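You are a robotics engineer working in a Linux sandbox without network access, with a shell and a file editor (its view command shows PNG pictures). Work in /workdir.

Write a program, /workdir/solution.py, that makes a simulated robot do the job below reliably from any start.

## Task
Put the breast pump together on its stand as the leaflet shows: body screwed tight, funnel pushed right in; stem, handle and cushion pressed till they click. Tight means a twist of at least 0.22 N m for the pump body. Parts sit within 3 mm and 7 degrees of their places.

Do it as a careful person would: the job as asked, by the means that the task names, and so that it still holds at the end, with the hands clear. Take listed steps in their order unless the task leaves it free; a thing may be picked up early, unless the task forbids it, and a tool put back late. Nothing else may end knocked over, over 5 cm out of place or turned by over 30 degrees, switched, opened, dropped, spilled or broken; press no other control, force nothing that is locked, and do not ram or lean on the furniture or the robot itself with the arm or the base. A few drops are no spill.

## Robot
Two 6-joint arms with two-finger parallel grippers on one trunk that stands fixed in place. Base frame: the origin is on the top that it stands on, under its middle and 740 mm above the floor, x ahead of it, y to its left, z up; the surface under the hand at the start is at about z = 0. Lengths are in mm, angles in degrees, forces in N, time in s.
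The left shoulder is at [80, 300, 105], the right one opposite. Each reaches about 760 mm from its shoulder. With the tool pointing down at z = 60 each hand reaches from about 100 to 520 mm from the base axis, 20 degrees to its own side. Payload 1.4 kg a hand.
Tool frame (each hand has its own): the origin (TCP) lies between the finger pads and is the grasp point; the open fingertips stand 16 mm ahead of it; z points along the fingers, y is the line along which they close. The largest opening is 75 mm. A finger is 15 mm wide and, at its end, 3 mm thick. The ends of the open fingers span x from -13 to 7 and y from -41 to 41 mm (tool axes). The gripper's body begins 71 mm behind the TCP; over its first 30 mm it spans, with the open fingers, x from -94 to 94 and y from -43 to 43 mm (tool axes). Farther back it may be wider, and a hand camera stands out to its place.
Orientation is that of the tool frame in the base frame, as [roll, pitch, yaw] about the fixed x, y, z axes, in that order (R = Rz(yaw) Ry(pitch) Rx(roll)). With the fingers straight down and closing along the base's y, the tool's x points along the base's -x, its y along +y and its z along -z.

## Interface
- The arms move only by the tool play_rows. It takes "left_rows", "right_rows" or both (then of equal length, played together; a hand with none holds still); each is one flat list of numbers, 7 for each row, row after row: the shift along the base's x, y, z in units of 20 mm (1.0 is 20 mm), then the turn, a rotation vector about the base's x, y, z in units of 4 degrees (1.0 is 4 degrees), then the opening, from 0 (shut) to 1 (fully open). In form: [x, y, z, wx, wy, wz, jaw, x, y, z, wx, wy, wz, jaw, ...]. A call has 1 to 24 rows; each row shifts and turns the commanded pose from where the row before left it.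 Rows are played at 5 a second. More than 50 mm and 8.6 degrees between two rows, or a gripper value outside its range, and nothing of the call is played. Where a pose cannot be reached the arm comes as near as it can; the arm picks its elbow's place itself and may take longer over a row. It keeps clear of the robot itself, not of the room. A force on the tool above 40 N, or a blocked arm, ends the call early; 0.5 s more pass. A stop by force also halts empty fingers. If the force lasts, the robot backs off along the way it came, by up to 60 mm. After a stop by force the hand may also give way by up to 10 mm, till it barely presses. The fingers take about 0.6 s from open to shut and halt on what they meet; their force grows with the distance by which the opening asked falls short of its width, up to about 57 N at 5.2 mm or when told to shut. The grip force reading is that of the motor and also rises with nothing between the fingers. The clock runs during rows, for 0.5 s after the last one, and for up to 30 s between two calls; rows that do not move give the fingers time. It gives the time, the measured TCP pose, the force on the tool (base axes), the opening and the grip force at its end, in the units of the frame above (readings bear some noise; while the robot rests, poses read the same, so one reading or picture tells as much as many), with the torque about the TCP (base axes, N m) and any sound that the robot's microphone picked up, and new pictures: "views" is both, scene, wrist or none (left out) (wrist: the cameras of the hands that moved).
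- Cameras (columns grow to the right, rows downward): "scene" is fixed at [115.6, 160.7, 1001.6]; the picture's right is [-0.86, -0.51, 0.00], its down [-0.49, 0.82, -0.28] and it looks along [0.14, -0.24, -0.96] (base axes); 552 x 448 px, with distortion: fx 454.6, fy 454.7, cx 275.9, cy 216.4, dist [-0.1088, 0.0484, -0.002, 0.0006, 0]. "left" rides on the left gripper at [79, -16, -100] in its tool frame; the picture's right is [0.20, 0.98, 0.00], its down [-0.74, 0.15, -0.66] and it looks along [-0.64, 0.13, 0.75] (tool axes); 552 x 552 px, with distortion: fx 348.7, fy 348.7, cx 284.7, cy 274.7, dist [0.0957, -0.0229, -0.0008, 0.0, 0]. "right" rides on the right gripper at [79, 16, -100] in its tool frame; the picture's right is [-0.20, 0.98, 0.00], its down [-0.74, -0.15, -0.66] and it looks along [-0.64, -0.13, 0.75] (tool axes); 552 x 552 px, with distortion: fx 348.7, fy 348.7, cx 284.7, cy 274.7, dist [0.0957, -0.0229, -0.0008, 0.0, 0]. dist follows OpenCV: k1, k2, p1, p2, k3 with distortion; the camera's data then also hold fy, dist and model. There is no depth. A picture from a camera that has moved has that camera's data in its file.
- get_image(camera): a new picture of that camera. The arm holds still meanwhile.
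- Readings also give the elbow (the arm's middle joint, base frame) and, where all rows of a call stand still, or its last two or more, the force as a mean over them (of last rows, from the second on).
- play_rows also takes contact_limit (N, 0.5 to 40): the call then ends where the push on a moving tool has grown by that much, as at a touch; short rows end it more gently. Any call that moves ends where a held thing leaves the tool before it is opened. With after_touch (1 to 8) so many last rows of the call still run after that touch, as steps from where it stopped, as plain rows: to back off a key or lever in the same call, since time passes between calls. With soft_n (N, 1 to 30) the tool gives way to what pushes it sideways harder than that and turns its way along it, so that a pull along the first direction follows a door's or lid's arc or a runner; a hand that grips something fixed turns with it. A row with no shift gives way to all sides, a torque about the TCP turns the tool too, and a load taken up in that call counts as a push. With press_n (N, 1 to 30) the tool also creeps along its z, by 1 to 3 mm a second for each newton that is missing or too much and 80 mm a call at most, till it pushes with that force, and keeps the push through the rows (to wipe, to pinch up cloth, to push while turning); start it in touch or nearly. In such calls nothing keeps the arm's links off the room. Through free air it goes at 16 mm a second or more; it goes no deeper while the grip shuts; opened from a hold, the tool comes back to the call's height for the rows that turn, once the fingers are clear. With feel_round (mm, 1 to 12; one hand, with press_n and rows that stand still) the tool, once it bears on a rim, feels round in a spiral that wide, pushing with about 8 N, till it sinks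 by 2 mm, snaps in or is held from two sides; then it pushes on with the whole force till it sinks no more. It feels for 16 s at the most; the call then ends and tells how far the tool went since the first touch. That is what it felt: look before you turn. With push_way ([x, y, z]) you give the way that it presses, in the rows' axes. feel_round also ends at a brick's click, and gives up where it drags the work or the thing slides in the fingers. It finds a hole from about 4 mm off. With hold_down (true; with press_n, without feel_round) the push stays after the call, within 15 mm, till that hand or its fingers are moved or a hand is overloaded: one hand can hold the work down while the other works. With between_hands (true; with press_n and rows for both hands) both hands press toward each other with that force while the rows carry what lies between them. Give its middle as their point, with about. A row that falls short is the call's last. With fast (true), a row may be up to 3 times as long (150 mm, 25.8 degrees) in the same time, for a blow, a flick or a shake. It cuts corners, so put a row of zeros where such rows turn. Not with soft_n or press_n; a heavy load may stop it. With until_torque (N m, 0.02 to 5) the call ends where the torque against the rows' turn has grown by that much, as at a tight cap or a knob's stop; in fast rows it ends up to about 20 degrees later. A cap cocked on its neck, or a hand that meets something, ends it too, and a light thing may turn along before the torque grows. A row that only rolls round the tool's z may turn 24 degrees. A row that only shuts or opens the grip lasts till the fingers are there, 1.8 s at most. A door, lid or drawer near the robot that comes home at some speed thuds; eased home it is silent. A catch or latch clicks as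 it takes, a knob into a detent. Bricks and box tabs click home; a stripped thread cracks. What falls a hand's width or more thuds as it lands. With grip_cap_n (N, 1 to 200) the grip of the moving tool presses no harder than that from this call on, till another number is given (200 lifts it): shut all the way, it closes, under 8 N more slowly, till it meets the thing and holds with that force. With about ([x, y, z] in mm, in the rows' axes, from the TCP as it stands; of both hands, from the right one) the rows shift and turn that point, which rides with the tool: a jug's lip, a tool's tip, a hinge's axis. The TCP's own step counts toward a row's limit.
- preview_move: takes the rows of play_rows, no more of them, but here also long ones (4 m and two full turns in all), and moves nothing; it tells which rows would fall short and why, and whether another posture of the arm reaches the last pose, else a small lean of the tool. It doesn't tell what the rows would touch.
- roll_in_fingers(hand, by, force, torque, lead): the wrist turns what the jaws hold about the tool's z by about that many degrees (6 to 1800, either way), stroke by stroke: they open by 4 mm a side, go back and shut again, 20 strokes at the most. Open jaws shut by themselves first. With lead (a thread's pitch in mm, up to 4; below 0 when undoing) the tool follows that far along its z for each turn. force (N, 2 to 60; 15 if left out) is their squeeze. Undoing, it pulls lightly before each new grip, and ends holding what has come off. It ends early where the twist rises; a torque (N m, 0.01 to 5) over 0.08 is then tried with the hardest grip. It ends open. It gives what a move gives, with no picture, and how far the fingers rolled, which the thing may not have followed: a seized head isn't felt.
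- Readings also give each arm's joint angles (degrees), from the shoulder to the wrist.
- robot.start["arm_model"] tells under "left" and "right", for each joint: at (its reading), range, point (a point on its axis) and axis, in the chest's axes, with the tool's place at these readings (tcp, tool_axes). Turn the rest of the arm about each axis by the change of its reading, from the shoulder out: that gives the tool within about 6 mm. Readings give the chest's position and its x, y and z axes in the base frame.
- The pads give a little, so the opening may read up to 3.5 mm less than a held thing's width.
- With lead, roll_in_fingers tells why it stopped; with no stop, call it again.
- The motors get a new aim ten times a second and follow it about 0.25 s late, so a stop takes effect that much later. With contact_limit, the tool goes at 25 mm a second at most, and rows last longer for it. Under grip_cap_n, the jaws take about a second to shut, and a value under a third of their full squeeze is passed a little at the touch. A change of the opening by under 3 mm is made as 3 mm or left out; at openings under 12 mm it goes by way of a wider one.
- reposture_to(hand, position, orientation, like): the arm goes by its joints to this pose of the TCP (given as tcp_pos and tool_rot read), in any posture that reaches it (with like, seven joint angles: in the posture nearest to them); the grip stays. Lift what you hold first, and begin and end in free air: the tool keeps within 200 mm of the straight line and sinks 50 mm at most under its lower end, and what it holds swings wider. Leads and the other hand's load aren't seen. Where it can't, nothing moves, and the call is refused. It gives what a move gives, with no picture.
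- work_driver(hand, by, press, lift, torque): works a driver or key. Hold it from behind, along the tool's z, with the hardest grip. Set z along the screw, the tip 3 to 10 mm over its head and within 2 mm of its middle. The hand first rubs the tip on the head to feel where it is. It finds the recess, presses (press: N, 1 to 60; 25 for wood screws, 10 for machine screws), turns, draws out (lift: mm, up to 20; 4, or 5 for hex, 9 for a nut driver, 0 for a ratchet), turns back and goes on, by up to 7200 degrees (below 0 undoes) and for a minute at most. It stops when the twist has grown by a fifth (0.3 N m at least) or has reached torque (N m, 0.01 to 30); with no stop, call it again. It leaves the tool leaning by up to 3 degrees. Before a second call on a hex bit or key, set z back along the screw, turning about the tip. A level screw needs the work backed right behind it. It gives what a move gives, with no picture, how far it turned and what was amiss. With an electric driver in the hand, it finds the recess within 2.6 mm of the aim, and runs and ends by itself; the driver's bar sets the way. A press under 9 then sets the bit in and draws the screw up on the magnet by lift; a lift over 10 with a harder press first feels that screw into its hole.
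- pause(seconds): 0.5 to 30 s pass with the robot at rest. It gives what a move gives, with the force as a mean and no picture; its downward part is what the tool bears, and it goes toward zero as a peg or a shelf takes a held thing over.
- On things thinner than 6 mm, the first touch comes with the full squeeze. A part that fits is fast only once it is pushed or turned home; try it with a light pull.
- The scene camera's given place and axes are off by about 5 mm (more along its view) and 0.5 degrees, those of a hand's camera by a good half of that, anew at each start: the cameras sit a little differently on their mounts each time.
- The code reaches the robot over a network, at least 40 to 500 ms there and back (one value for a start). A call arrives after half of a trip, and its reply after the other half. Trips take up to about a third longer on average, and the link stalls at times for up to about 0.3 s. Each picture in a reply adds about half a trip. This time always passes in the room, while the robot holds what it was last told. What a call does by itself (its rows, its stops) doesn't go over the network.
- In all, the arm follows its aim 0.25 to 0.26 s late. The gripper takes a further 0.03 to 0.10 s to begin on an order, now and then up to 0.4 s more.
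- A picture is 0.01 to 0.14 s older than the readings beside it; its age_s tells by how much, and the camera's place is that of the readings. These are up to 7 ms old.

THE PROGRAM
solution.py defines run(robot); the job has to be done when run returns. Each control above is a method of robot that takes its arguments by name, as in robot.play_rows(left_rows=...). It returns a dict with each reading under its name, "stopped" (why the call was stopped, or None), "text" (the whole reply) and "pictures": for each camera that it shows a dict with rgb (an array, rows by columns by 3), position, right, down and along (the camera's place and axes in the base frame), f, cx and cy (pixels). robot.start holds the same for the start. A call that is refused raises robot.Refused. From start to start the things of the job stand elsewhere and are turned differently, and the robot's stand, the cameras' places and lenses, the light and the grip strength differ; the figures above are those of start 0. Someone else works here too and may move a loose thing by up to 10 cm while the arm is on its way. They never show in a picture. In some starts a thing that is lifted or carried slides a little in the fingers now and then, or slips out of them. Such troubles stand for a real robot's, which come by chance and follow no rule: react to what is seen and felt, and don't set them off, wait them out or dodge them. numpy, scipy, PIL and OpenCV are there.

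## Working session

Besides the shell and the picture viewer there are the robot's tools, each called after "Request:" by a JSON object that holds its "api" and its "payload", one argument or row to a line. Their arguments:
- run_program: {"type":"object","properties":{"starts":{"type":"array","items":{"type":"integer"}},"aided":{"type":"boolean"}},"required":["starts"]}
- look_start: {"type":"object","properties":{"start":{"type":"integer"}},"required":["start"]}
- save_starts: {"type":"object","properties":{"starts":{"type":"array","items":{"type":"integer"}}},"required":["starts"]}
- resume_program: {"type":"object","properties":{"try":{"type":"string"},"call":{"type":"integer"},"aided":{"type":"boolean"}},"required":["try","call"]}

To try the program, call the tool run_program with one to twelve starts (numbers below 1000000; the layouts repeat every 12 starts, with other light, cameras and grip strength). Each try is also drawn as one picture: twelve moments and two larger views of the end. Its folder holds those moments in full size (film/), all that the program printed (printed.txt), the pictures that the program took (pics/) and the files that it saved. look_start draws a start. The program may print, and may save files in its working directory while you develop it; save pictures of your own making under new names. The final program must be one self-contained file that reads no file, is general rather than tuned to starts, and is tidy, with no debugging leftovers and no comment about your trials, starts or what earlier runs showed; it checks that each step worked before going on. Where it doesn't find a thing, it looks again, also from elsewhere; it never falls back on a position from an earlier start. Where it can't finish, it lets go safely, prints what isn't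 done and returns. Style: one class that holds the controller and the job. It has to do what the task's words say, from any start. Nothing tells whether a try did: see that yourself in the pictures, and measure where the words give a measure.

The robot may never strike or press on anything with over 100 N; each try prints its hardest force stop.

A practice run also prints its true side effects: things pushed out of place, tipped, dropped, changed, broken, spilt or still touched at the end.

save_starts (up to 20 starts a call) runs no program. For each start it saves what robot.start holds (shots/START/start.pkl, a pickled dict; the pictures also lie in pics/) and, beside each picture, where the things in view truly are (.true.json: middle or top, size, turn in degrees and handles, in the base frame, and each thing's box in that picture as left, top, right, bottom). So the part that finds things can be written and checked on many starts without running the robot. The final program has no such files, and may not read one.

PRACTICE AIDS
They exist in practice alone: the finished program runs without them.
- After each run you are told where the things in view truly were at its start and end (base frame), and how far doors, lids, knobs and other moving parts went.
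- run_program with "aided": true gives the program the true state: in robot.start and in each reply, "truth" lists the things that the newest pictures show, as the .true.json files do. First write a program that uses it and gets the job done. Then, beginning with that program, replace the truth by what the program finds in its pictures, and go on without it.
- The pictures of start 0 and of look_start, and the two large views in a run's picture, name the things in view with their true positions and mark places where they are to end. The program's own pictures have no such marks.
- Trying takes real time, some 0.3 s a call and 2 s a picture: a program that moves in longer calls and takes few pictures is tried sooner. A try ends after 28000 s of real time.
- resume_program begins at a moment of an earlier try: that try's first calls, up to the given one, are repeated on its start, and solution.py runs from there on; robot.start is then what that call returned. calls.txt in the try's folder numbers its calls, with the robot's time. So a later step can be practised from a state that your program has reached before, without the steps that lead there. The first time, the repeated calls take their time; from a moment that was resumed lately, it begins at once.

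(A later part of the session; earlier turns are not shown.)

```bash
cd /workdir; cat src/d_pictures.py; cat src/c_things.py
```

```text
# ---------------------------------------------------------------- pictures

REACHES = (5, 3.5, 2.5, 1.8, 1.5)
GOOD_FIT, SURE_FIT = 0.4, 0.48


def make_view(picture):
    image = cv2.GaussianBlur(np.asarray(picture['rgb'], np.float32), (0, 0), 0.7)
    grey = image.mean(2)
    channels = np.dstack([grey, 1.2 * (image[..., 0] - image[..., 1]), 1.2 * (image[..., 2] - grey)])
    glare = cv2.erode((np.min(picture['rgb'], 2) > 240).astype(np.float32), np.ones((5, 5), np.uint8))
    return Record(image=image, size=np.array(grey.shape[::-1]), glare=glare,
                  gx=cv2.Scharr(channels, -1, 1, 0) / 32, gy=cv2.Scharr(channels, -1, 0, 1) / 32,
                  focal=np.array([picture['f'], picture.get('fy', picture['f'])]),
                  centre=np.array([picture['cx'], picture['cy']]),
                  lens=np.array(picture.get('dist', np.zeros(5)), float))


def project(view, points):
    x = np.clip(points[..., :2] / np.maximum(points[..., 2:], 1.0), -1.3, 1.3)
    r2 = (x * x).sum(-1, keepdims=True)
    k1, k2, p1, p2, k3 = view.lens
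    x = x * (1 + r2 * (k1 + r2 * (k2 + r2 * k3))) + 2 * x[..., :1] * x[..., 1:] * (p1, p2) + (r2 + 2 * x * x) * (p2, p1)
    return x * view.focal + view.centre


def rays(view, pixels):
    K = np.r_[np.c_[np.diag(view.focal), view.centre], [UP]]
    x = cv2.undistortPoints(np.asarray(pixels, float).reshape(-1, 1, 2), K, view.lens).reshape(-1, 2)
    return np.c_[x, np.ones(len(x))]


def in_picture(view, points):
    pixels = project(view, points)
    return (pixels > 3).all(-1) & (pixels < view.size - 4).all(-1) & (points[..., 2] > 15)


def sample(image, pixels):
    flat = np.asarray(pixels, np.float32).reshape(-1, 2)
    grid = np.r_[flat, np.zeros((256 - len(flat) % 256, 2), np.float32)].reshape(-1, 256, 2)
    values = cv2.remap(image, grid, None, cv2.INTER_LINEAR)
    return values.reshape((-1,) + image.shape[2:])[:len(flat)].reshape(pixels.shape[:-1] + image.shape[2:])


def outline(view, shape, C, cover, step=2.5):
    """Points on the edges that show of a shape at the pose C in the camera's frame."""
    eye = inv(C)[:3, 3]
    to_eye = eye - (shape.a + shape.b) / 2
    front1, front2 = (shape.n1 * to_eye).sum(1) > 0, (shape.n2 * to_eye).sum(1) > 0
    edges = np.flatnonzero((front1 != front2) | (shape.sharp & front1))
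    span = project(view, apply(C, shape.b[edges])) - project(view, apply(C, shape.a[edges]))
    length = norm(span, axis=1)
    count = np.clip(np.round(length / step), 1, 60).astype(int)
    k = np.repeat(np.arange(len(edges)), count)
    e, share = edges[k], (np.arange(len(k)) - (np.cumsum(count) - count)[k] + 0.5) / count[k]
    local = shape.a[e] + (shape.b[e] - shape.a[e]) * share[:, None]
    lifted = local + 0.35 * unit(shape.n1[e] + shape.n2[e])
    points, free = apply(C, local), ~hidden(shape.solids, eye, lifted)
    pixels = project(view, points)
    tangent = unit(project(view, apply(C, local + 0.1 * unit(shape.b[e] - shape.a[e]))) - pixels)
    weight = np.minimum(length / count, 2 * step)[k] / step * np.where(front1 != front2, 1.0, 0.5)[e]
    keep = np.flatnonzero(free & in_picture(view, points))
    keep = keep[~hidden_by_balls(cover.balls, np.zeros(3), points[keep]).any(1)]
    keep = keep[~hidden(cover.solids, np.zeros(3), apply(C, lifted[keep]))]
    return Record(local=local[keep], points=points[keep], pixels=pixels[keep], normal=tangent[keep, ::-1] * (1, -1),
                  weight=weight[keep], shown=weight[keep].sum() / max(weight[free].sum(), 1e-6))


def edge_strength(gx, gy, nx, ny):
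    return np.maximum(norm(gx * nx + gy * ny, axis=-1) - 0.8 * norm(gx * ny - gy * nx, axis=-1), 0)


def nearest_edges(view, line, reach):
    """Offset along each normal to the likeliest edge in the picture, and how clear that edge is."""
    offsets = np.arange(-np.ceil(reach) - 1, np.ceil(reach) + 1.1, 0.5)
    n = line.normal[:, None]
    pixels = line.pixels[:, None] + offsets[:, None] * n
    g = edge_strength(sample(view.gx, pixels), sample(view.gy, pixels), n[..., :1], n[..., 1:])
    inner = g[:, 1:-1]
    merit = ((inner >= g[:, :-2]) & (inner > g[:, 2:])) * inner / (inner + 6) * np.exp(-(offsets[1:-1] / reach) ** 2)
    k = merit.argmax(1)
    i = np.arange(len(k))
    left, peak, right = g[i, np.maximum(k - 1, 0)], g[i, k + 1], g[i, np.minimum(k + 3, len(offsets) - 1)]
    fine = np.clip(0.5 * (left - right) / np.minimum(left - 2 * peak + right, -1e-6), -0.5, 0.5)
    return offsets[k + 1] + fine, (merit[i, k] > 0) * peak ** 2 / (peak ** 2 + 9)


def edge_motion(view, line, C):
    """How far each outline point moves along its normal with a turn and shift of the shape."""
    rates = (project(view, line.points[:, None] + 0.1 * np.eye(3)) - line.pixels[:, None]) / 0.1
    g = (rates * line.normal[:, None]).sum(2) @ C[:3, :3]
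    return np.c_[np.radians(np.cross(line.local, g)), g]


def refine(view, shape, C, expected, spread, cover, reaches=REACHES):
    """Pulls a pose onto the picture's edges; expected and its covariance spread hold what they leave open."""
    firmness = np.linalg.inv(spread + 1e-4 * np.eye(6))
    for reach in reaches:
        line = outline(view, shape, C, cover)
        if len(line.weight) < 12:
            return Record(pose=C, quality=0.0, shown=0.0)
        offsets, clear = nearest_edges(view, line, reach)
        J = edge_motion(view, line, C)
        x, pull = np.zeros(6), firmness @ to_vector(inv(C) @ expected)
        for _ in range(4):
            w = 0.25 * line.weight * clear / (1 + ((offsets - J @ x) / (0.35 * reach)) ** 2) ** 2
            information = J.T @ (J * w[:, None])
            x = np.linalg.solve(information + firmness, J.T @ (w * offsets) + pull)
        C = C @ to_pose(x)
    legible = max(line.weight @ (1 - sample(view.glare, line.pixels)), 0.65 * line.weight.sum())
    quality = line.weight @ (clear * np.exp(-((offsets - J @ x) ** 2))) / legible
    return Record(pose=C, information=information, quality=quality, shown=line.shown)


def edge_maps(view):
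    """For eight directions, how near each pixel is to an edge across that direction."""
    if not hasattr(view, 'maps'):
        angles = np.arange(8, dtype=np.float32) * np.pi / 8
        strengths = [edge_strength(view.gx, view.gy, np.cos(a), np.sin(a)) for a in angles]
        view.maps = [np.pad(cv2.GaussianBlur(cv2.dilate(g / (g + 5), np.ones((3, 3), np.uint8)), (0, 0), 1.0),
                            300, constant_values=0.15) for g in strengths]
    return view.maps


def slide(view, shape, C, span, cover, depths=(0.94, 1.0, 1.06), keep=3):
    """Scores and poses at which the outline, shifted by up to span pixels, meets edges best."""
    line = outline(view, shape, C, cover, step=4)
    if len(line.weight) < 8:
        return []
    span, maps, found = int(min(span, 200)), edge_maps(view), []
    middle = line.points.mean(0)
    anchor = project(view, middle)
    bins = np.round(heading(line.normal) / 22.5).astype(int) % 8
    for depth in depths:
        score = np.zeros((2 * span + 1, 2 * span + 1), np.float32)
        corners = np.round(anchor + (line.pixels - anchor) / depth).astype(int) + 300 - span
        for (x, y), k, w in zip(corners, bins, (line.weight / line.weight.sum()).astype(np.float32)):
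            score += w * maps[k][y:y + 2 * span + 1, x:x + 2 * span + 1]
        ys, xs = np.nonzero(score == cv2.dilate(score, np.ones((7, 7), np.uint8)))
        found += [(score[ys[i], xs[i]], xs[i] - span, ys[i] - span, depth) for i in np.argsort(-score[ys, xs])[:keep]]
    return [(score, shift(rays(view, anchor + (dx, dy))[0] * middle[2] * depth - middle) @ C)
            for score, dx, dy, depth in sorted(found, reverse=True)[:keep]]


def softened(information, noise):
    """The information that is left when this noise is added to a measurement."""
    return np.linalg.solve(np.eye(6) + information @ noise, information)


def silhouette(view, shape, C, points):
    """Pixels spread over and round a shape, and which of them it covers."""
    corners = project(view, apply(C, points))
    low, high = corners.min(0), corners.max(0)
    pixels = np.linspace(-0.25, 1.25, 24)[np.indices((24, 24)).reshape(2, -1).T] * (high - low) + low
    pixels = pixels[((pixels > 0) & (pixels < view.size - 1)).all(1)]
    return pixels, hidden([(C @ frame, solid) for frame, solid in shape.solids], np.zeros(3), 3000 * rays(view, pixels))


def tints_and_shades(colours):
    """Red and blue against green, and the brightness, as logarithms."""
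    level = np.log(colours + 10)
    return np.concatenate([level[..., ::2] - level[..., 1:2], level[..., 1:2]], -1)


def table_colour(view, points):
    """The colour of the table, which is the greenest light thing at most of these points."""
    found = tints_and_shades(sample(view.image, project(view, points)))
    found = found[found[:, 2] > np.percentile(found[:, 2], 90) - 0.8]
    return np.median(found[found[:, :2].sum(1) <= np.percentile(found[:, :2].sum(1), 40)], 0)


def white_balance(view, table):
    """Gives the view its tints (0 for white) and shades, by the colour that the table has in its camera."""
    colours = tints_and_shades(view.image) - np.float32(table)
    view.tint, view.shade, view.likeness = colours[..., :2] + TABLE_TINT, colours[..., 2], {}


def likeness(view, name):
    """How much each pixel has the colour of a thing."""
    if name not in view.likeness:
        if name in TINTS:
            red, blue = unit(np.array(TINTS[name]))
            along, across = view.tint @ (red, blue), view.tint @ (-blue, red)
            strong = np.clip(4 * along / norm(TINTS[name]) - 1, 0, 1)
            match = strong * np.exp(-(across / (0.04 + 0.3 * np.abs(along))) ** 2)
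        else:
            pale = np.clip((0.2 - norm(view.tint, axis=2)) / 0.05, 0, 1)
            match = pale * np.clip((view.tint.sum(2) + 0.095) / 0.04, 0, 1)
        view.likeness[name] = (match * np.clip((view.shade + 1.8) / 0.4, 0, 1)).astype(np.float32)
    return view.likeness[name]


def coloured_spots(view, name, W, places, radius):
    """The places, spaced apart, round which the picture has a thing's colour; W leads into the camera's frame."""
    places = places[in_picture(view, apply(W, places))]
    points = apply(W, places)
    ring = rz(np.arange(0, 360, 45))[:, :2, 0]
    rings = np.r_[0.4 * ring, ring, 2.6 * ring] * radius * view.focal[0] / points[:, None, 2:]
    pixels = project(view, points)[:, None] + rings
    free = sample(view.bare, pixels)
    match = sample(likeness(view, name), pixels) * free
    inside = match[:, :16].sum(1) / np.maximum(free[:, :16].sum(1), 9)
    score, spots = np.where(inside > 0.4, inside - 0.4 * match[:, 16:].mean(1), 0), []
    while len(spots) < (10 if name in TINTS or name in TRAYS else 30) and score.max(initial=0) > 0:
        spots.append(places[score.argmax()])
        score[norm(places - spots[-1], axis=1) < radius + 10] = 0
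    return spots

# ---------------------------------------------------------------- the things of the job

PORT = rise(39.9) @ ry(-54.8)
TRAY_FLOOR = 4.0
THREAD, TWIST, TIGHT = 830, 20, 0.36
SCREW_PUSH, FIRM_PUSH = 10, 26


def cup(outer, inner, height):
    return unseen(lathe([(inner, TRAY_FLOOR), (outer, TRAY_FLOOR), (outer, height), (inner, height)], 30))


def tray(*fixtures):
    rims = [moved(box(depth - 3, depth, width - 12, 0, 11), rz(angle))
            for angle, depth, width in ((0, 100, 110), (90, 110, 100), (180, 100, 110), (270, 110, 100))]
    corners = [unseen(moved(box(-7, 7, 7, 0, 11), shift((x, y, 0)))) for x in (-92, 92) for y in (-102, 102)]
    return union(unseen(box(-97, 97, 107, 0, TRAY_FLOOR)), *rims, *corners,
                 *[moved(shape, shift((x, y, 0))) for x, y, shape in fixtures])


def above(shape, height):
    """The shape without its edges up to this height, which its shadow blurs."""
    return with_edges(shape, np.maximum(shape.a[:, 2], shape.b[:, 2]) > height)


SHAPES = {
    'stand': above(lathe([(0, 0), (46, 0), (46, 2.5), (44.5, 6.2), (31.6, 11.1), (29.2, 24), (26.4, 24), (26.4, 4.2),
                          (0, 4.2)]), 1),
    'bottle': lathe([(0, 0), (21.5, 0), (25, 2.9), (25, 69.6), (23, 81), (15.9, 81.4), (15.9, 96), (13.4, 96),
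                     (13.4, 80), (0, 80)]),
    'valve': union(lathe([(0, 15), (9.2, 15), (12.9, 17.6), (12.9, 24.1), (16.5, 24.1), (16.5, 26.1), (8.1, 26.1),
                          (8.1, 35.8), (6.9, 37), (3.9, 37), (3.9, 26.1), (0, 26.1)]),
                   unseen(lathe([(0, 0), (4.5, 0), (8.9, 15), (0, 15)]))),
    'body': union(lathe([(0, 16), (17.2, 16), (17.2, 0), (21.6, 0), (21.6, 13.4), (13.5, 28.6), (13.5, 63.9),
                         (24.8, 76.1), (24.8, 86.1), (21.6, 86.1), (21.6, 93), (20.6, 94), (17.2, 94), (17.2, 76.5),
                         (0, 76.5)]),
                  moved(lathe([(0, 8.5), (14.7, 8.5), (14.7, 53.2), (11.8, 53.2), (11.8, 24), (0, 24)]), PORT),
                  box(20, 29.5, 5.5, 72.6, 85)),
    'diaphragm': lathe([(0, 0), (13.5, 0), (16.9, 4), (16.9, 16.5), (20.5, 16.5), (20.5, 18.5), (6.4, 18.5),
                        (6.4, 28.8), (5.3, 30), (0, 30)]),
    'stem': lathe([(0, 12), (6.7, 12), (6.7, 0), (9.5, 0), (9.5, 15.5), (4, 18.5), (4, 27.6), (6.1, 28.8), (6.1, 31.8),
                   (5.2, 33), (0, 33)]),
    'handle': union(lathe([(21.8, 0), (24.5, 0), (24.5, 10.7), (22.3, 16.6), (19.5, 19.8), (12.4, 21.8), (9.9, 21.8),
                           (9.9, 19), (21.8, 9)]),
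                    bar((22.5, 12.1), (43.5, 5), 6.3, 9), bar((41.5, 7.9), (58.8, -22.4), 5.7, 9),
                    bar((58.8, -22.4), (65.9, -80.7), 5.7, 9)),
    'funnel': lathe([(8.2, 0), (10.7, 0), (10.7, 25.5), (13.2, 25.5), (13.2, 47.6), (29.8, 67.1), (29.8, 70),
                     (26.8, 70), (10.6, 47.5), (10.6, 27.4), (8.2, 27.4)]),
    'cushion': lathe([(8, 0), (10, 0), (27.5, 21.1), (29.5, 21.1), (29.5, 27.4), (29.2, 29), (24.5, 29), (8, 3)]),
    'grey tray': tray((2, -51, cup(16, 12, 31)), (-34, 45, cup(7.2, 0, 18))),
    'blue tray': tray((-52, 5, cup(14.3, 11.5, 18.5)), (-2, 68, cup(7.7, 0, 106)), (50, -8, cup(7.2, 0, 16))),
    'leaflet': moved(union(prism([(-95, 1), (-92, 0), (60, 260), (57, 261)], 210),
                           unseen(prism([(-90, 0), (96, 0), (60, 255)], 200))), rz(90)),
}
SKINS = {name: skin(shape) for name, shape in SHAPES.items()}


def attitude(name, turned=EYE, yaws=(0,), tilt=1.0):
    """A way in which a thing may rest on the table, with the yaws that look different and how sure its pose is."""
    pose = rise(max(0, -apply(turned, SKINS[name])[:, 2].min())) @ turned
    return Record(pose=pose, yaws=np.array(yaws), odds=1 if turned is EYE else 0.92,
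                  spread=(tilt, tilt, 10, 15, 15, 1 + tilt / 4))


ROUND = range(0, 360, 20)
# For each thing, groups of attitudes, the likelier ones first.
ATTITUDES = {name: [[attitude(name)]] for name in SHAPES}
ATTITUDES['leaflet'] = [[attitude('leaflet', yaws=range(-110, -69, 5))]]
ATTITUDES['body'] = [[attitude('body', yaws=ROUND)]]
ATTITUDES['handle'] = [[attitude('handle', yaws=ROUND)]]
ATTITUDES['valve'] = [[attitude('valve')]
                      + [attitude('valve', ry(tilt), yaws=range(0, 360, 30), tilt=10) for tilt in (30, 62, 132)]]
ATTITUDES['cushion'].append([attitude('cushion', ry(tilt), yaws=ROUND, tilt=10) for tilt in (20, 47)])
TRAYS = {'grey tray': {'bottle': (60, 55, 4), 'body': (-34, 45, 4)},
         'blue tray': {'funnel': (-52, 5, 4), 'handle': (-2.5, 68, 86), 'cushion': (50, -8, 4), 'stem': (5, -72, 4)}}
ATTITUDES.update({name: [[attitude(name, yaws=range(0, 90, 5))]] for name in TRAYS})
ON_TRAY = scatter((0.5, 0.5, 4, 2, 2, 0.7))
TABLE = np.stack(np.meshgrid(np.arange(40, 600, 8), np.arange(-620, 640, 8), 0.0), -1).reshape(-1, 3)
FAR_SIDE = np.stack(np.meshgrid(np.arange(440, 720, 20), np.arange(-360, 420, 20), 0.0), -1).reshape(-1, 3)
LOOKOUTS = np.array([(x, y, 0.0) for x in (280, 130, 420) for y in (300, -280, 20, 520, -500)])
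LEAST_MERIT = {'grey tray': 0.28, 'blue tray': 0.28, 'leaflet': 0.7, 'valve': 0.53}
TABLE_TINT = np.array([-0.05, -0.07], np.float32)
TINTS = {'stand': (0.15, 0.31), 'handle': (0.15, 0.31), 'valve': (0.09, -0.56), 'diaphragm': (-0.22, 0),
         'cushion': (0.28, 0.04), 'blue tray': (-0.15, 0.12)}


def part(on, seat, depth, lift, bands, squeeze=200, floppy=False, keyed=False, snaps=False, push=0, short=0, proud=0):
    return Record(**locals())


# For each part, in the leaflet's order: what it goes on, its pose there, how deep it goes in, how far it is lifted at
# first, and the round bands it may be held by (radius, lowest height for the fingers, place on the pads, best lean of
# the tool, room beside the open fingers). A soft part bears only so much squeeze. A part is first set down short of
# its place, and then may need a push; a threaded one stands proud till it is turned.
PARTS = {
    'bottle': part('stand', rise(5), 19, 40, [(25, 45, 3, 30, 13)], squeeze=15),
    'valve': part('bottle', rise(71.9), 24, 20, [(8.1, 29, 10, 7, 5.5)], squeeze=10),
    'body': part('bottle', rise(84), 13, 35, [(24.8, 72, 7, 35, 13)], short=6, proud=6),
    'diaphragm': part('body', rise(77.8), 16.5, 20, [(6.4, 20, 10, 25, 13)], squeeze=10),
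    'stem': part('diaphragm', rise(18), 12, 25, [(9.5, 3, 9, 25, 13)], snaps=True, push=34, short=1.5),
    'handle': part('body', rise(86.1), 12, 25, [(24.5, 1, 9, 25, 13)], keyed=True, snaps=True, push=34, short=1.5),
    'funnel': part('body', PORT @ rise(27.8), 26, 20, [(29.8, 60, 8, 0, 13)], push=26, short=18),
    'cushion': part('funnel', rise(49.5), 13, 20, [(29.5, 19.5, 10, 0, 13)], squeeze=9, floppy=True, snaps=True,
                    short=6),
}
SPINS = np.arange(0, 360, 10)
FORCES = (4, 4, 4, 8, 12, 16, 19, 22, 24, 26, 28, 30, 32, 34)


def grips_of(name, bands, leans=range(-42, 85, 7)):
    """Tool poses in a part's frame, a row for each band and lean and a column for each spin, with their costs."""
    rows, sink = [], PARTS[name].proud / 3
    for radius, lowest, pad, best, play in bands:
        middle = (np.interp(pad, FINGER[:, 0], FINGER[:, 1]) + np.interp(pad, FINGER[:, 0], FINGER[:, 2])) / 2
        opening = min(FULL_GAP, 2 * (radius + play))
        for lean in leans:
            T = aimed(0, lean) @ shift((-middle, 0, -pad))
            T = rz(SPINS) @ rise(lowest - apply(T, [(6.4, 0, 15.5), (-4.1, 0, 15.5), (-14.5, 0, 6.5)])[:, 2].min()) @ T
            room = np.full(len(SPINS), np.inf)
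            for gap, height in [(2 * radius + 2, 0), (2 * radius + 2, -sink)] + [(opening, h) for h in (0, 8, 16)]:
                balls = np.r_[hand_balls('left', gap), CAMERA_BALLS]
                away = distance(SHAPES[name].solids, apply(rise(height) @ T, balls[:, :3]).reshape(-1, 3))
                room = np.minimum(room, (away.reshape(len(SPINS), -1) - balls[:, 3]).min(1))
            if room.max() > 0:
                cost = 0 if best is None else ((lean - best) / 25) ** 2
                rows.append((T, np.where(room > 0, cost, np.inf), [2 * radius], [opening]))
    poses, costs, widths, openings = (np.array(column) for column in zip(*rows))
    return Record(pose=poses, cost=costs, width=widths, opening=openings)


GRIPS = {name: grips_of(name, part.bands) for name, part in PARTS.items()}
SIDE_HOLD = grips_of('bottle', [(25, 62, 12, None, 13)], (-74, -70, -65, -60, 65, 70, 74))

# The valve between the fingertips at its flange, from any side.
FLANGE = rise(25)
PINCH_LEANS = np.arange(-175, 180, 5)[:, None]
PINCH = Record(pose=rz(SPINS) @ FLANGE @ aimed(0, PINCH_LEANS) @ shift((2, 0, -10)), width=33.0 + 0 * PINCH_LEANS,
               opening=46.0 + 0 * PINCH_LEANS)

# Half-open fingertips inside the cushion's cone, which centres them.
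POKE_LEANS = np.arange(0, 43, 7)[:, None]
POKE = Record(pose=rz(SPINS) @ shift((-3.9, 0, 16)) @ aimed(0, POKE_LEANS) @ shift((-4.9, 0, -14.2)),
              cost=((POKE_LEANS - 14) / 25) ** 2, width=33.0 + 0 * POKE_LEANS, opening=33.0 + 0 * POKE_LEANS)
NUDGES = shift([(0, 0, 0), (0, 0, 0), (1.2, 0, 0), (-1.2, 0, 0), (0, 1.2, 0), (0, -1.2, 0)])
TRIES = 5
ROCKERS = ('bottle', 'funnel')  # these sit loosely in their places
ROCKING = (8, 0, 3)  # how far across, along and in tilt the bottle's top may be from where it was last seen


def brace(way):
    """The force on the cap that balances a newton pushed into the port this way."""
    return way * (-0.68, -0.68, 0.6)
```

```bash
cd /workdir; cat src/e_core.py
```

```text
# ---------------------------------------------------------------- the job

FIXED = union(lathe([(0, 0), (48, 0), (48, 80), (28, 110), (28, 700), (0, 700)], 8),
              *[moved(shape, shift(place * (1, 1, 0))) for place in SHOULDER.values()
                for shape in (box(-38, 38, 102, 0, 22), lathe([(0, 0), (45, 0), (45, 105), (0, 105)], 8))])
DRIFT = scatter((0.2, 0.2, 0.2, 0.5, 0.5, 0.5))
ROOM, BERTH = 12.0, 10.0
PAD_GIVE = 0.8
UNSEEN_HEIGHT = 115.0
BLOCKING_FORCE = 15.0


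def least_costly(options):
    return min(options, key=lambda option: option.cost)


class Trouble(Exception):
    """A step did not go as planned."""


class PumpJob:
    """Keeps the estimate of the scene, moves the arms and works through the leaflet's steps."""

    def __init__(self, robot):
        self.robot = robot
        self.random = np.random.default_rng(0)
        self.nodes, self.arms, self.heard = {}, {}, ''
        self.seated, self.clicked, self.screwed, self.holder = [], False, 0.0, None
        self.met, self.ruled_out, self.shunned, self.table_colours = set(), [], [], defaultdict(list)
        self.cov = np.diag(np.tile([0.6, 0.6, 0.6, 3, 3, 3, 15, 15, 15], 2) ** 2)
        for k, hand in enumerate(SIDE):
            arm = self.arms[hand] = Record(at=slice(9 * k, 9 * k + 9), error=np.zeros(9), trim=np.zeros(6),
                                           opening=FULL_GAP, held=None)
            self.read_arm(hand, robot.start)
            arm.aim = arm.q
            self.put(hand, None, EYE, DRIFT)
            self.put(hand + ' camera', hand, camera_mount(hand), scatter((0.25, 0.25, 0.25, 3, 3, 3)))
        scene = robot.start['pictures']['scene']
        turned = Rotation.from_matrix(np.c_[scene['right'], scene['down'], scene['along']]).as_rotvec(degrees=True)
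        self.put('scene camera', None, to_pose(np.r_[turned, scene['position']]), scatter((0.5, 0.5, 0.5, 5, 5, 10)))
        for name in SHAPES:
            self.put(name, None, EYE, ON_TRAY)
            self.nodes[name].known = False
        for tray, load in TRAYS.items():
            for name, spot in load.items():
                self.put(name, tray, shift(spot), ON_TRAY)
        for hand, arm in self.arms.items():
            self.observe(hand, None, chain(hand, arm.q)[-1], np.diag([0, 0, 0, 1, 1, 1]) / 4.0 ** 2)

    # ------------------------------------------------------------ the estimate
    # Each hand, camera and thing is a node with a pose in its parent's frame. The filter's state holds
    # the errors of these poses and, for each arm, the errors of its joint readings and of its base.

    def put(self, name, parent, local, spread):
        """Starts a node anew, with nothing known of it but this pose and covariance."""
        if name not in self.nodes:
            self.nodes[name] = Record(at=slice(len(self.cov), len(self.cov) + 6))
            self.cov = np.pad(self.cov, (0, 6))
        node = self.nodes[name]
        node.parent, node.local, node.known = parent, local, True
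        self.cov[node.at] = self.cov[:, node.at] = 0
        self.cov[node.at, node.at] = spread

    def loosen(self, name, spread):
        at = self.nodes[name].at
        self.cov[at, at] += spread

    def things(self):
        return [name for name in SHAPES if all(self.nodes[n].known for n in self.lineage(name))]

    def frames(self, hand, q):
        error = self.arms[hand].error
        return shift(error[6:]) @ chain(hand, q + error[:6])

    def solve(self, hand, T):
        """The joint readings at which the tool truly has these poses."""
        error = self.arms[hand].error
        return joint_angles(hand, shift(-error[6:]) @ T @ inv(self.nodes[hand].local)) - error[:6]

    def locate(self, name):
        """A node's pose in the base frame, and how that turns and shifts with the filter's state."""
        if name is None:
            return EYE, np.zeros((6, len(self.cov)))
        node = self.nodes[name]
        T, J = self.locate(node.parent)
        if name in SIDE:
            arm = self.arms[name]
            links = self.frames(name, arm.q)
            T, J[:, arm.at] = links[-1], np.c_[joint_axes(name, links), np.eye(6)[:, 3:]]
        T = T @ node.local
        J[:, node.at] = adjoint(T)
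        return T, J

    def where(self, name):
        return self.locate(name)[0]

    def relative(self, name, reference):
        (T, J), (base, J_base) = self.locate(name), self.locate(reference)
        return inv(base) @ T, adjoint(inv(T)) @ (J - J_base)

    def observe(self, name, reference, seen, information):
        """Takes in that a node was seen at this pose in the frame of another."""
        T, J = self.relative(name, reference)
        gain = self.cov @ J.T @ np.linalg.solve(np.eye(6) + information @ J @ self.cov @ J.T, information)
        change = gain @ to_vector(inv(T) @ seen)
        self.cov -= gain @ (J @ self.cov)
        self.cov = (self.cov + self.cov.T) / 2
        for arm in self.arms.values():
            arm.error = arm.error + change[arm.at]
        for node in self.nodes.values():
            node.local = node.local @ to_pose(change[node.at])

    def attach(self, name, parent):
        """From now on the node moves with this parent."""
        node, A = self.nodes[name], np.eye(len(self.cov))
        node.local, A[node.at] = self.relative(name, parent)
        node.parent, self.cov = parent, A @ self.cov @ A.T

    def lineage(self, name):
        return [] if name is None else [name] + self.lineage(self.nodes[name].parent)

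    def riding_on(self, name):
        return [thing for thing in self.things() if name in self.lineage(thing)]

    # ------------------------------------------------------------ the arms

    def read_arm(self, hand, reply):
        arm = self.arms[hand]
        turned = Rotation.from_euler('xyz', reply[hand + '_tool_rot'], degrees=True).as_rotvec(degrees=True)
        arm.q = joint_angles(hand, to_pose(np.r_[turned, reply[hand + '_tcp_pos']]))
        arm.gap, arm.force = reply[hand + '_finger_gap'], np.array(reply[hand + '_ft_force'])
        arm.torque = np.array(reply[hand + '_wrist_torque'])

    def call(self, control, **arguments):
        reply = getattr(self.robot, control)(**arguments)
        self.heard += str(reply.get('heard', ''))
        self.clicked |= 'snap' in str(reply.get('heard', ''))
        for hand, arm in self.arms.items() if control != 'get_image' else ():
            before = arm.q
            self.read_arm(hand, reply)
            node, kept = self.nodes[hand], np.exp(-np.abs(arm.q - before).max() / 50)
            node.local = to_pose(kept * to_vector(node.local))
            self.cov[node.at] *= kept
            self.cov[:, node.at] *= kept
            self.loosen(hand, (1 - kept ** 2) * DRIFT)
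        return reply

    def play(self, paths, **options):
        """Plays a list of joint angles for each given hand, then a row at rest; tells whether they ran through."""
        ways, rows = {}, {}
        for hand, path in paths.items():
            if leeway(np.array(path)).min() < -25:
                raise Trouble(f'the {hand} arm cannot reach that far')
            q = [self.arms[hand].aim, *np.clip(path, JOINT_LOW, JOINT_HIGH)]
            ways[hand] = np.concatenate([q[:1]] + [self.joint_steps(hand, a, b, 40, 7.5) for a, b in zip(q, q[1:])])
        count = max(len(q) for q in ways.values())
        for hand, q in ways.items():
            arm, T = self.arms[hand], chain(hand, q[np.minimum(np.arange(count + 1), len(q) - 1)])[:, -1]
            rows[hand] = np.c_[np.diff(T[:, :3, 3], axis=0) / 20, to_vector(T[1:] @ inv(T[:-1]))[:, :3] / 4,
                               np.full(count, arm.opening / FULL_GAP)]
            arm.aim = q[-1]
        for k in range(0, count, 24):
            batch = {hand + '_rows': r[k:k + 24].ravel().tolist() for hand, r in rows.items()}
            reply = self.call('play_rows', **batch, **options)
            if reply['stopped'] or any('out of reach' in key for key in reply):
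                for hand in paths:
                    self.arms[hand].aim = self.arms[hand].q
                slip = re.search(r'row (\d+).*held thing left', str(reply['stopped']))
                if slip:
                    # A soft part that gives in the grip is reported in the same way as one that is lost.
                    for hand in paths:
                        self.check_held(hand)
                    rest = {hand: q[min(k + int(slip[1]), len(q) - 1):] for hand, q in ways.items()}
                    return self.play(rest, **options)
                for hand in paths:
                    self.arms[hand].trim = np.zeros(6)
                return False
        return True

    def check_held(self, hand):
        arm = self.arms[hand]
        if arm.held and arm.gap < 0.35 * arm.width:
            self.lose(arm.held)

    def lose(self, name):
        """Gives up the place of a part that has got away."""
        for arm in self.arms.values():
            arm.held = None if arm.held == name else arm.held
        self.attach(name, None)
        self.nodes[name].known = False
        self.met.add(name)
        self.clicked = False
        raise Trouble(f'the {name} has got away')

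    def joint_steps(self, hand, a, b, step, angle):
        """Joint angles from a, which is left out, to b, so close that the tool moves by no more than step and angle."""
        T = chain(hand, np.linspace(a, b, 9))[:, -1]
        x = to_vector(inv(T[:-1]) @ T[1:])
        n = int(np.ceil(8 * max(norm(x[:, 3:], axis=1).max() / step, norm(x[:, :3], axis=1).max() / angle, 0.1)))
        return np.linspace(a, b, n + 1)[1:]

    def follow(self, hand, poses, **options):
        """Takes the tool through these true poses."""
        arm, q = self.arms[hand], self.solve(hand, np.array(poses))
        if leeway(q).min() < -8:
            raise Trouble(f'the {hand} arm cannot reach that far')
        return self.play({hand: q + arm.trim}, **options)

    def move(self, hand, T, step=12.0, **options):
        return self.follow(hand, between(self.where(hand), T, step, step / 2.5), **options)

    def retreat(self, hand, way):
        """Draws an empty hand away, more along its fingers where the arm does not reach that far."""
        T = self.where(hand)
        poses = shift(np.linspace(way, -norm(way) * T[:3, 2], 4)) @ T
        self.move(hand, poses[leeway(self.solve(hand, poses)).clip(max=3).argmax()], 8)

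    def settle(self, hand, T, tolerance=0.5):
        """Makes up for the joints' give and friction until the tool is at T."""
        arm = self.arms[hand]
        for allowed in np.linspace(tolerance, tolerance + 0.8, 7):
            miss = to_vector(inv(self.where(hand)) @ T)
            if norm(miss[3:]) < allowed and norm(miss[:3]) < 1.5 * allowed:
                return
            if norm(miss[3:]) > 2.5 and norm(arm.force) > BLOCKING_FORCE:
                self.shunned.append(T)
                raise Trouble(f'the {hand} hand has met something')
            arm.trim = np.clip(0.4 * arm.trim + 0.6 * (arm.aim - arm.q), -2, 2)
            self.follow(hand, [T])

    def set_opening(self, hand, opening, **options):
        self.arms[hand].opening = opening
        self.play({hand: [self.arms[hand].aim] * 3}, **options)

    # ------------------------------------------------------------ keeping clear

    def balls(self, hand, q, gap):
        """Centres, for each set of joint angles, and radii of the balls that fill an arm."""
        links = self.frames(hand, q)
        groups = [(links[..., k, :, :], np.array(balls, float)) for k, balls in LINK_BALLS.items()]
        groups.append((links[..., 6, :, :] @ self.nodes[hand].local, hand_balls(hand, gap)))
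        centres = np.concatenate([apply(T, balls[:, :3]) for T, balls in groups], -2)
        return centres, np.concatenate([balls[:, 3] for _, balls in groups])

    def solids(self, names, view_from=EYE):
        poses = {name: view_from @ self.where(name) for name in names}
        return [(poses[name] @ frame, solid) for name in names for frame, solid in SHAPES[name].solids]

    def clearance(self, hand, q, gap=None, ignore=(), laden=False, berth=BERTH):
        """The least room round an arm at each set of joint angles.

        Laden counts what it holds. The other arm is given this berth, or is left out with None.
        """
        arm, other = self.arms[hand], self.arms[OTHER[hand]]
        centres, radii = self.balls(hand, q, arm.gap if gap is None else gap)
        own = norm(centres[:, :6] - centres[:, -4, None], axis=2).min(1) - radii[0] - radii[-4]
        carried = self.riding_on(hand)
        if laden and carried:
            load = np.concatenate([apply(self.relative(name, hand)[0], SKINS[name]) for name in carried])
            centres = np.concatenate([centres, apply(self.frames(hand, q)[:, -1] @ self.nodes[hand].local, load)], 1)
            radii = np.r_[radii, np.ones(len(load))]
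        centres, radii = centres[:, 2:], radii[2:]
        points = centres.reshape(-1, 3)
        obstacles = self.solids([name for name in self.things() if name not in carried and name not in ignore])
        unmapped = UNSEEN_HEIGHT * any(not self.nodes[tray].known for tray in TRAYS)
        room = np.minimum(distance(obstacles + FIXED.solids, points), points[:, 2] - unmapped)
        if berth is not None:
            theirs, sizes = self.balls(OTHER[hand], other.q, other.gap)
            coarse = (sizes > 10) | (np.arange(len(sizes)) % 5 == 0)
            middle = theirs.mean(0)
            near = np.flatnonzero((np.abs(points - middle) < np.abs(theirs - middle).max(0) + 110).all(1))
            room[near] = np.minimum(room[near], (cdist(points[near], theirs[coarse]) - sizes[coarse] - berth).min(1))
        return np.minimum(own, (room.reshape(len(q), -1) - radii).min(1))

    def route(self, hand, goal):
        """Joint angles to pass through on a free way to the goal."""
        start = self.arms[hand].q
        ends = np.array([start, goal])
        tight, tips = self.clearance(hand, ends, laden=True) - 1, chain(hand, ends)[:, -1, :3, 3]
        least_leeway = min(leeway(ends).min(), 2)

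        def free(*corners):
            for a, b in zip(corners, corners[1:]):
                q = self.joint_steps(hand, a, b, 10, 4)
                wanted = (tight + 0.1 * cdist(chain(hand, q)[:, -1, :3, 3], tips)).min(1).clip(max=ROOM)
                if leeway(q).min() < least_leeway or (self.clearance(hand, q, laden=True) < wanted).any():
                    return False
            return True

        def shortened(way):
            for k in range(len(way) - 2, 0, -1):
                if free(way[k - 1], way[k + 1]):
                    del way[k]
            return way[1:]

        if free(start, goal):
            return [goal]
        trees = [[start]], [[goal]]
        for attempt in range(400):
            ours, theirs = trees[attempt % 2], trees[1 - attempt % 2]
            way = ours[0 if attempt < 8 else self.random.integers(len(ours))]
            if attempt < 8:
                q = way[-1] + np.array([0, -1, 0, 0.3, 0, 0]) * 7 * (1 + attempt // 2)
            else:
                q = way[-1] + self.random.normal(size=(6, 6)) * self.random.uniform(4, 30)
                q = np.clip(q, JOINT_LOW + 4, JOINT_HIGH - 4)
                q = q[self.clearance(hand, q, laden=True).argmax()]
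            q = np.clip(q, JOINT_LOW + 4, JOINT_HIGH - 4)
            if free(way[-1], q):
                ours.append(way + [q])
                for rest in sorted(theirs, key=lambda w: norm(w[-1] - q))[:2]:
                    if free(q, rest[-1]):
                        return shortened((ours[-1] + rest[::-1])[::1 - attempt % 2 * 2])
        raise Trouble(f'no free way for the {hand} arm')

    def travel(self, hand, T):
        """Takes the tool to T on a way that keeps clear of everything known."""
        arm, goal = self.arms[hand], self.solve(hand, T)
        if leeway(goal) < -1:
            raise Trouble(f'the {hand} arm cannot reach that far')
        corners, path = [arm.aim] + self.route(hand, goal), []
        for a, b in zip(corners, corners[1:]):
            path += [*self.joint_steps(hand, a, b, 30, 7), b]
        arm.trim = np.zeros(6)
        if not self.play({hand: path}):
            raise Trouble(f'the {hand} arm was stopped on its way')
        self.renew_aim(hand)

    def renew_aim(self, hand):
        """Takes up the measured pose where a free arm is far from its aim, as the robot may cut a move short."""
        arm = self.arms[hand]
        if norm((chain(hand, arm.aim) - chain(hand, arm.q))[-1, :3, 3]) > 6:
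            arm.aim, arm.trim = arm.q, np.zeros(6)

    def rest(self, hand, clear_of=None):
        """Folds an arm up, turned aside where the other hand has to work near it."""
        poses = shift(SHOULDER[hand]) @ rz(SIDE[hand] * np.array([15, 50, 85])) @ shift((177, 0, 125)) @ aimed(0, 25)
        T = poses[0 if clear_of is None else norm((poses[:, :3, 3] - clear_of)[:, :2], axis=1).clip(max=230).argmax()]
        if np.abs(self.arms[hand].q - self.solve(hand, T)).max() > 5:
            self.travel(hand, T)

    # ------------------------------------------------------------ measuring

    def picture(self, camera):
        view = make_view(self.call('get_image', camera=camera)['pictures'][camera])
        view.camera = camera + ' camera'
        table = apply(inv(self.where(view.camera)), TABLE[np.abs(TABLE[:, 1]) < 450])
        if in_picture(view, table).any():
            self.table_colours[view.camera].append(table_colour(view, table[in_picture(view, table)]))
        return view

    def cover(self, view, name):
        """What may hide a thing, in the camera's frame."""
        W = inv(self.where(view.camera))
        balls = [self.balls(hand, arm.q, arm.gap) for hand, arm in self.arms.items()]
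        balls = np.concatenate([np.c_[apply(W, centres), radii + 0.8] for centres, radii in balls])
        return Record(balls=balls[(balls[:, 2] > 0) & (norm(balls[:, :3], axis=1) > balls[:, 3] + 15)],
                      solids=self.solids([thing for thing in self.things() if thing != name], W))

    def calibrate_mount(self, hand, picture):
        """Finds how a hand's camera sits from where the fingers show in its picture."""
        view, shape, bare = make_view(picture), jaws(self.arms[hand].gap), Record(balls=np.zeros((0, 4)), solids=[])
        C, J = self.relative(hand, hand + ' camera')
        fits = [refine(view, shape, C @ shift(offset), C, J @ self.cov @ J.T, bare, (14, 10, 8, 6, 4, 3, 2, 1.5))
                for offset in np.r_[np.zeros((1, 3)), 4 * np.eye(3), -4 * np.eye(3)]]
        fit = max(fits, key=lambda f: f.quality)
        if fit.quality > 0.4:
            noise = scatter((0.1, 0.1, 0.1, 0.3, 0.3, 0.3))
            self.observe(hand, hand + ' camera', fit.pose, softened(fit.information, noise))

    def shape(self, name):
        """A thing's shape as it is now: a soft part is squashed between the fingers."""
        for hand, arm in self.arms.items():
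            if arm.held == name and PARTS[name].squeeze < 200:
                across, S = self.relative(hand, name)[0][:3, 1], EYE.copy()
                S[:3, :3] -= np.outer(across, across) * np.clip(1 - (arm.gap + PAD_GIVE) / arm.width, 0, 0.5)
                return moved(SHAPES[name], S)
        return SHAPES[name]

    def fit(self, view, name):
        """The best fit of a thing near where it is expected, or None where too little of it would show."""
        shape, cover = self.shape(name), self.cover(view, name)
        C, J = self.relative(name, view.camera)
        spread = J @ self.cov @ J.T
        line = outline(view, shape, C, cover, step=4)
        if line.shown < 0.3 or line.weight.sum() < 8:
            return None
        motion = edge_motion(view, line, C)
        blur = np.sqrt(np.percentile((motion @ spread * motion).sum(1), 90))
        poses = [C] + [T for _, T in (slide(view, shape, C, 3 * blur + 3, cover) if blur > 1.5 else ())]
        for variance, axis in zip(*map(np.transpose, np.linalg.eigh(spread[:2, :2]))):
            if variance > 7 ** 2:
                poses += [C @ to_pose(k * spread[:, :2] @ axis / np.sqrt(variance)) for k in (-2.6, -1.3, 1.3, 2.6)]
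        firmness = np.linalg.inv(spread + scatter((0.5,) * 6))
        fits = [refine(view, shape, T, C, 4 * spread + scatter((1.5, 1.5, 1.5, 1, 1, 1)), cover) for T in poses]
        for fit in fits:
            miss = to_vector(inv(C) @ fit.pose)
            fit.surprise = miss @ firmness @ miss
        return max(fits, key=lambda f: f.quality * min(1, f.shown / line.shown + 0.2) - 0.002 * min(f.surprise, 50))

    def take_in(self, view, name, fit):
        sight = inv(fit.pose)[:3, 3] - SKINS[name].mean(0)
        noise = scatter((0.4, 0.4, 0.4, 0.25, 0.25, 0.25), shift(SKINS[name].mean(0)))
        noise[3:, 3:] += np.outer(sight, sight) * (0.2 / np.ptp(SKINS[name], axis=0).mean() + 0.008) ** 2
        if name == 'bottle':
            # From the side, the clear plastic hardly shows how it leans toward the camera.
            tipping = np.cross(UP, unit(sight))
            noise[:3, :3] += np.outer(tipping, tipping) * (7 * norm(tipping) ** 4) ** 2
        self.observe(name, view.camera, fit.pose, softened(fit.information, noise / fit.shown))

    def unsettle(self, name):
        """Allows for a thing having been moved, having settled or having slid in the fingers."""
        parent = self.nodes[name].parent
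        if parent in SIDE:
            self.loosen(name, scatter((2, 10, 2, 4, 1, 4), self.relative(parent, name)[0]))
        elif name in self.seated:
            self.loosen(name, scatter((3, 3, 0, 0.5, 0.5, 0.5) if name in ROCKERS else (1, 1, 4, 0.5, 0.5, 1)))
        elif name in PARTS and parent == PARTS[name].on:
            self.loosen(name, scatter((6, 6, 4, 3, 3, 3)))
        elif name in SHAPES:
            T = self.where(name)
            self.loosen(name, scatter((1, 1, 8, 12, 12, 0.5), inv(T) @ shift(T[:3, 3])))

    def measure(self, view, name):
        """Updates a thing from a picture; gives True if it was seen, False if it is missing, None if it is hidden."""
        fit, before = self.fit(view, name), self.cov.copy()
        if fit is None:
            return None
        if fit.quality < SURE_FIT or fit.surprise > 25:
            lineage = [thing for thing in self.lineage(name) if thing in SHAPES]
            to_beat = max(SURE_FIT, fit.quality + (0.1 if fit.surprise < 25 else -0.03))
            for things in filter(None, (lineage[:1], lineage[1:])):
                for thing in things:
                    self.unsettle(thing)
                wider = self.fit(view, name)
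                if wider and wider.surprise < 25 and wider.quality > to_beat:
                    fit = wider
                    break
            else:
                self.cov = before
        if fit.quality < GOOD_FIT:
            return False
        self.take_in(view, name, fit)
        return True

    def look(self, camera, *names):
        view = self.picture(camera)
        return [self.measure(view, name) for name in names]
```

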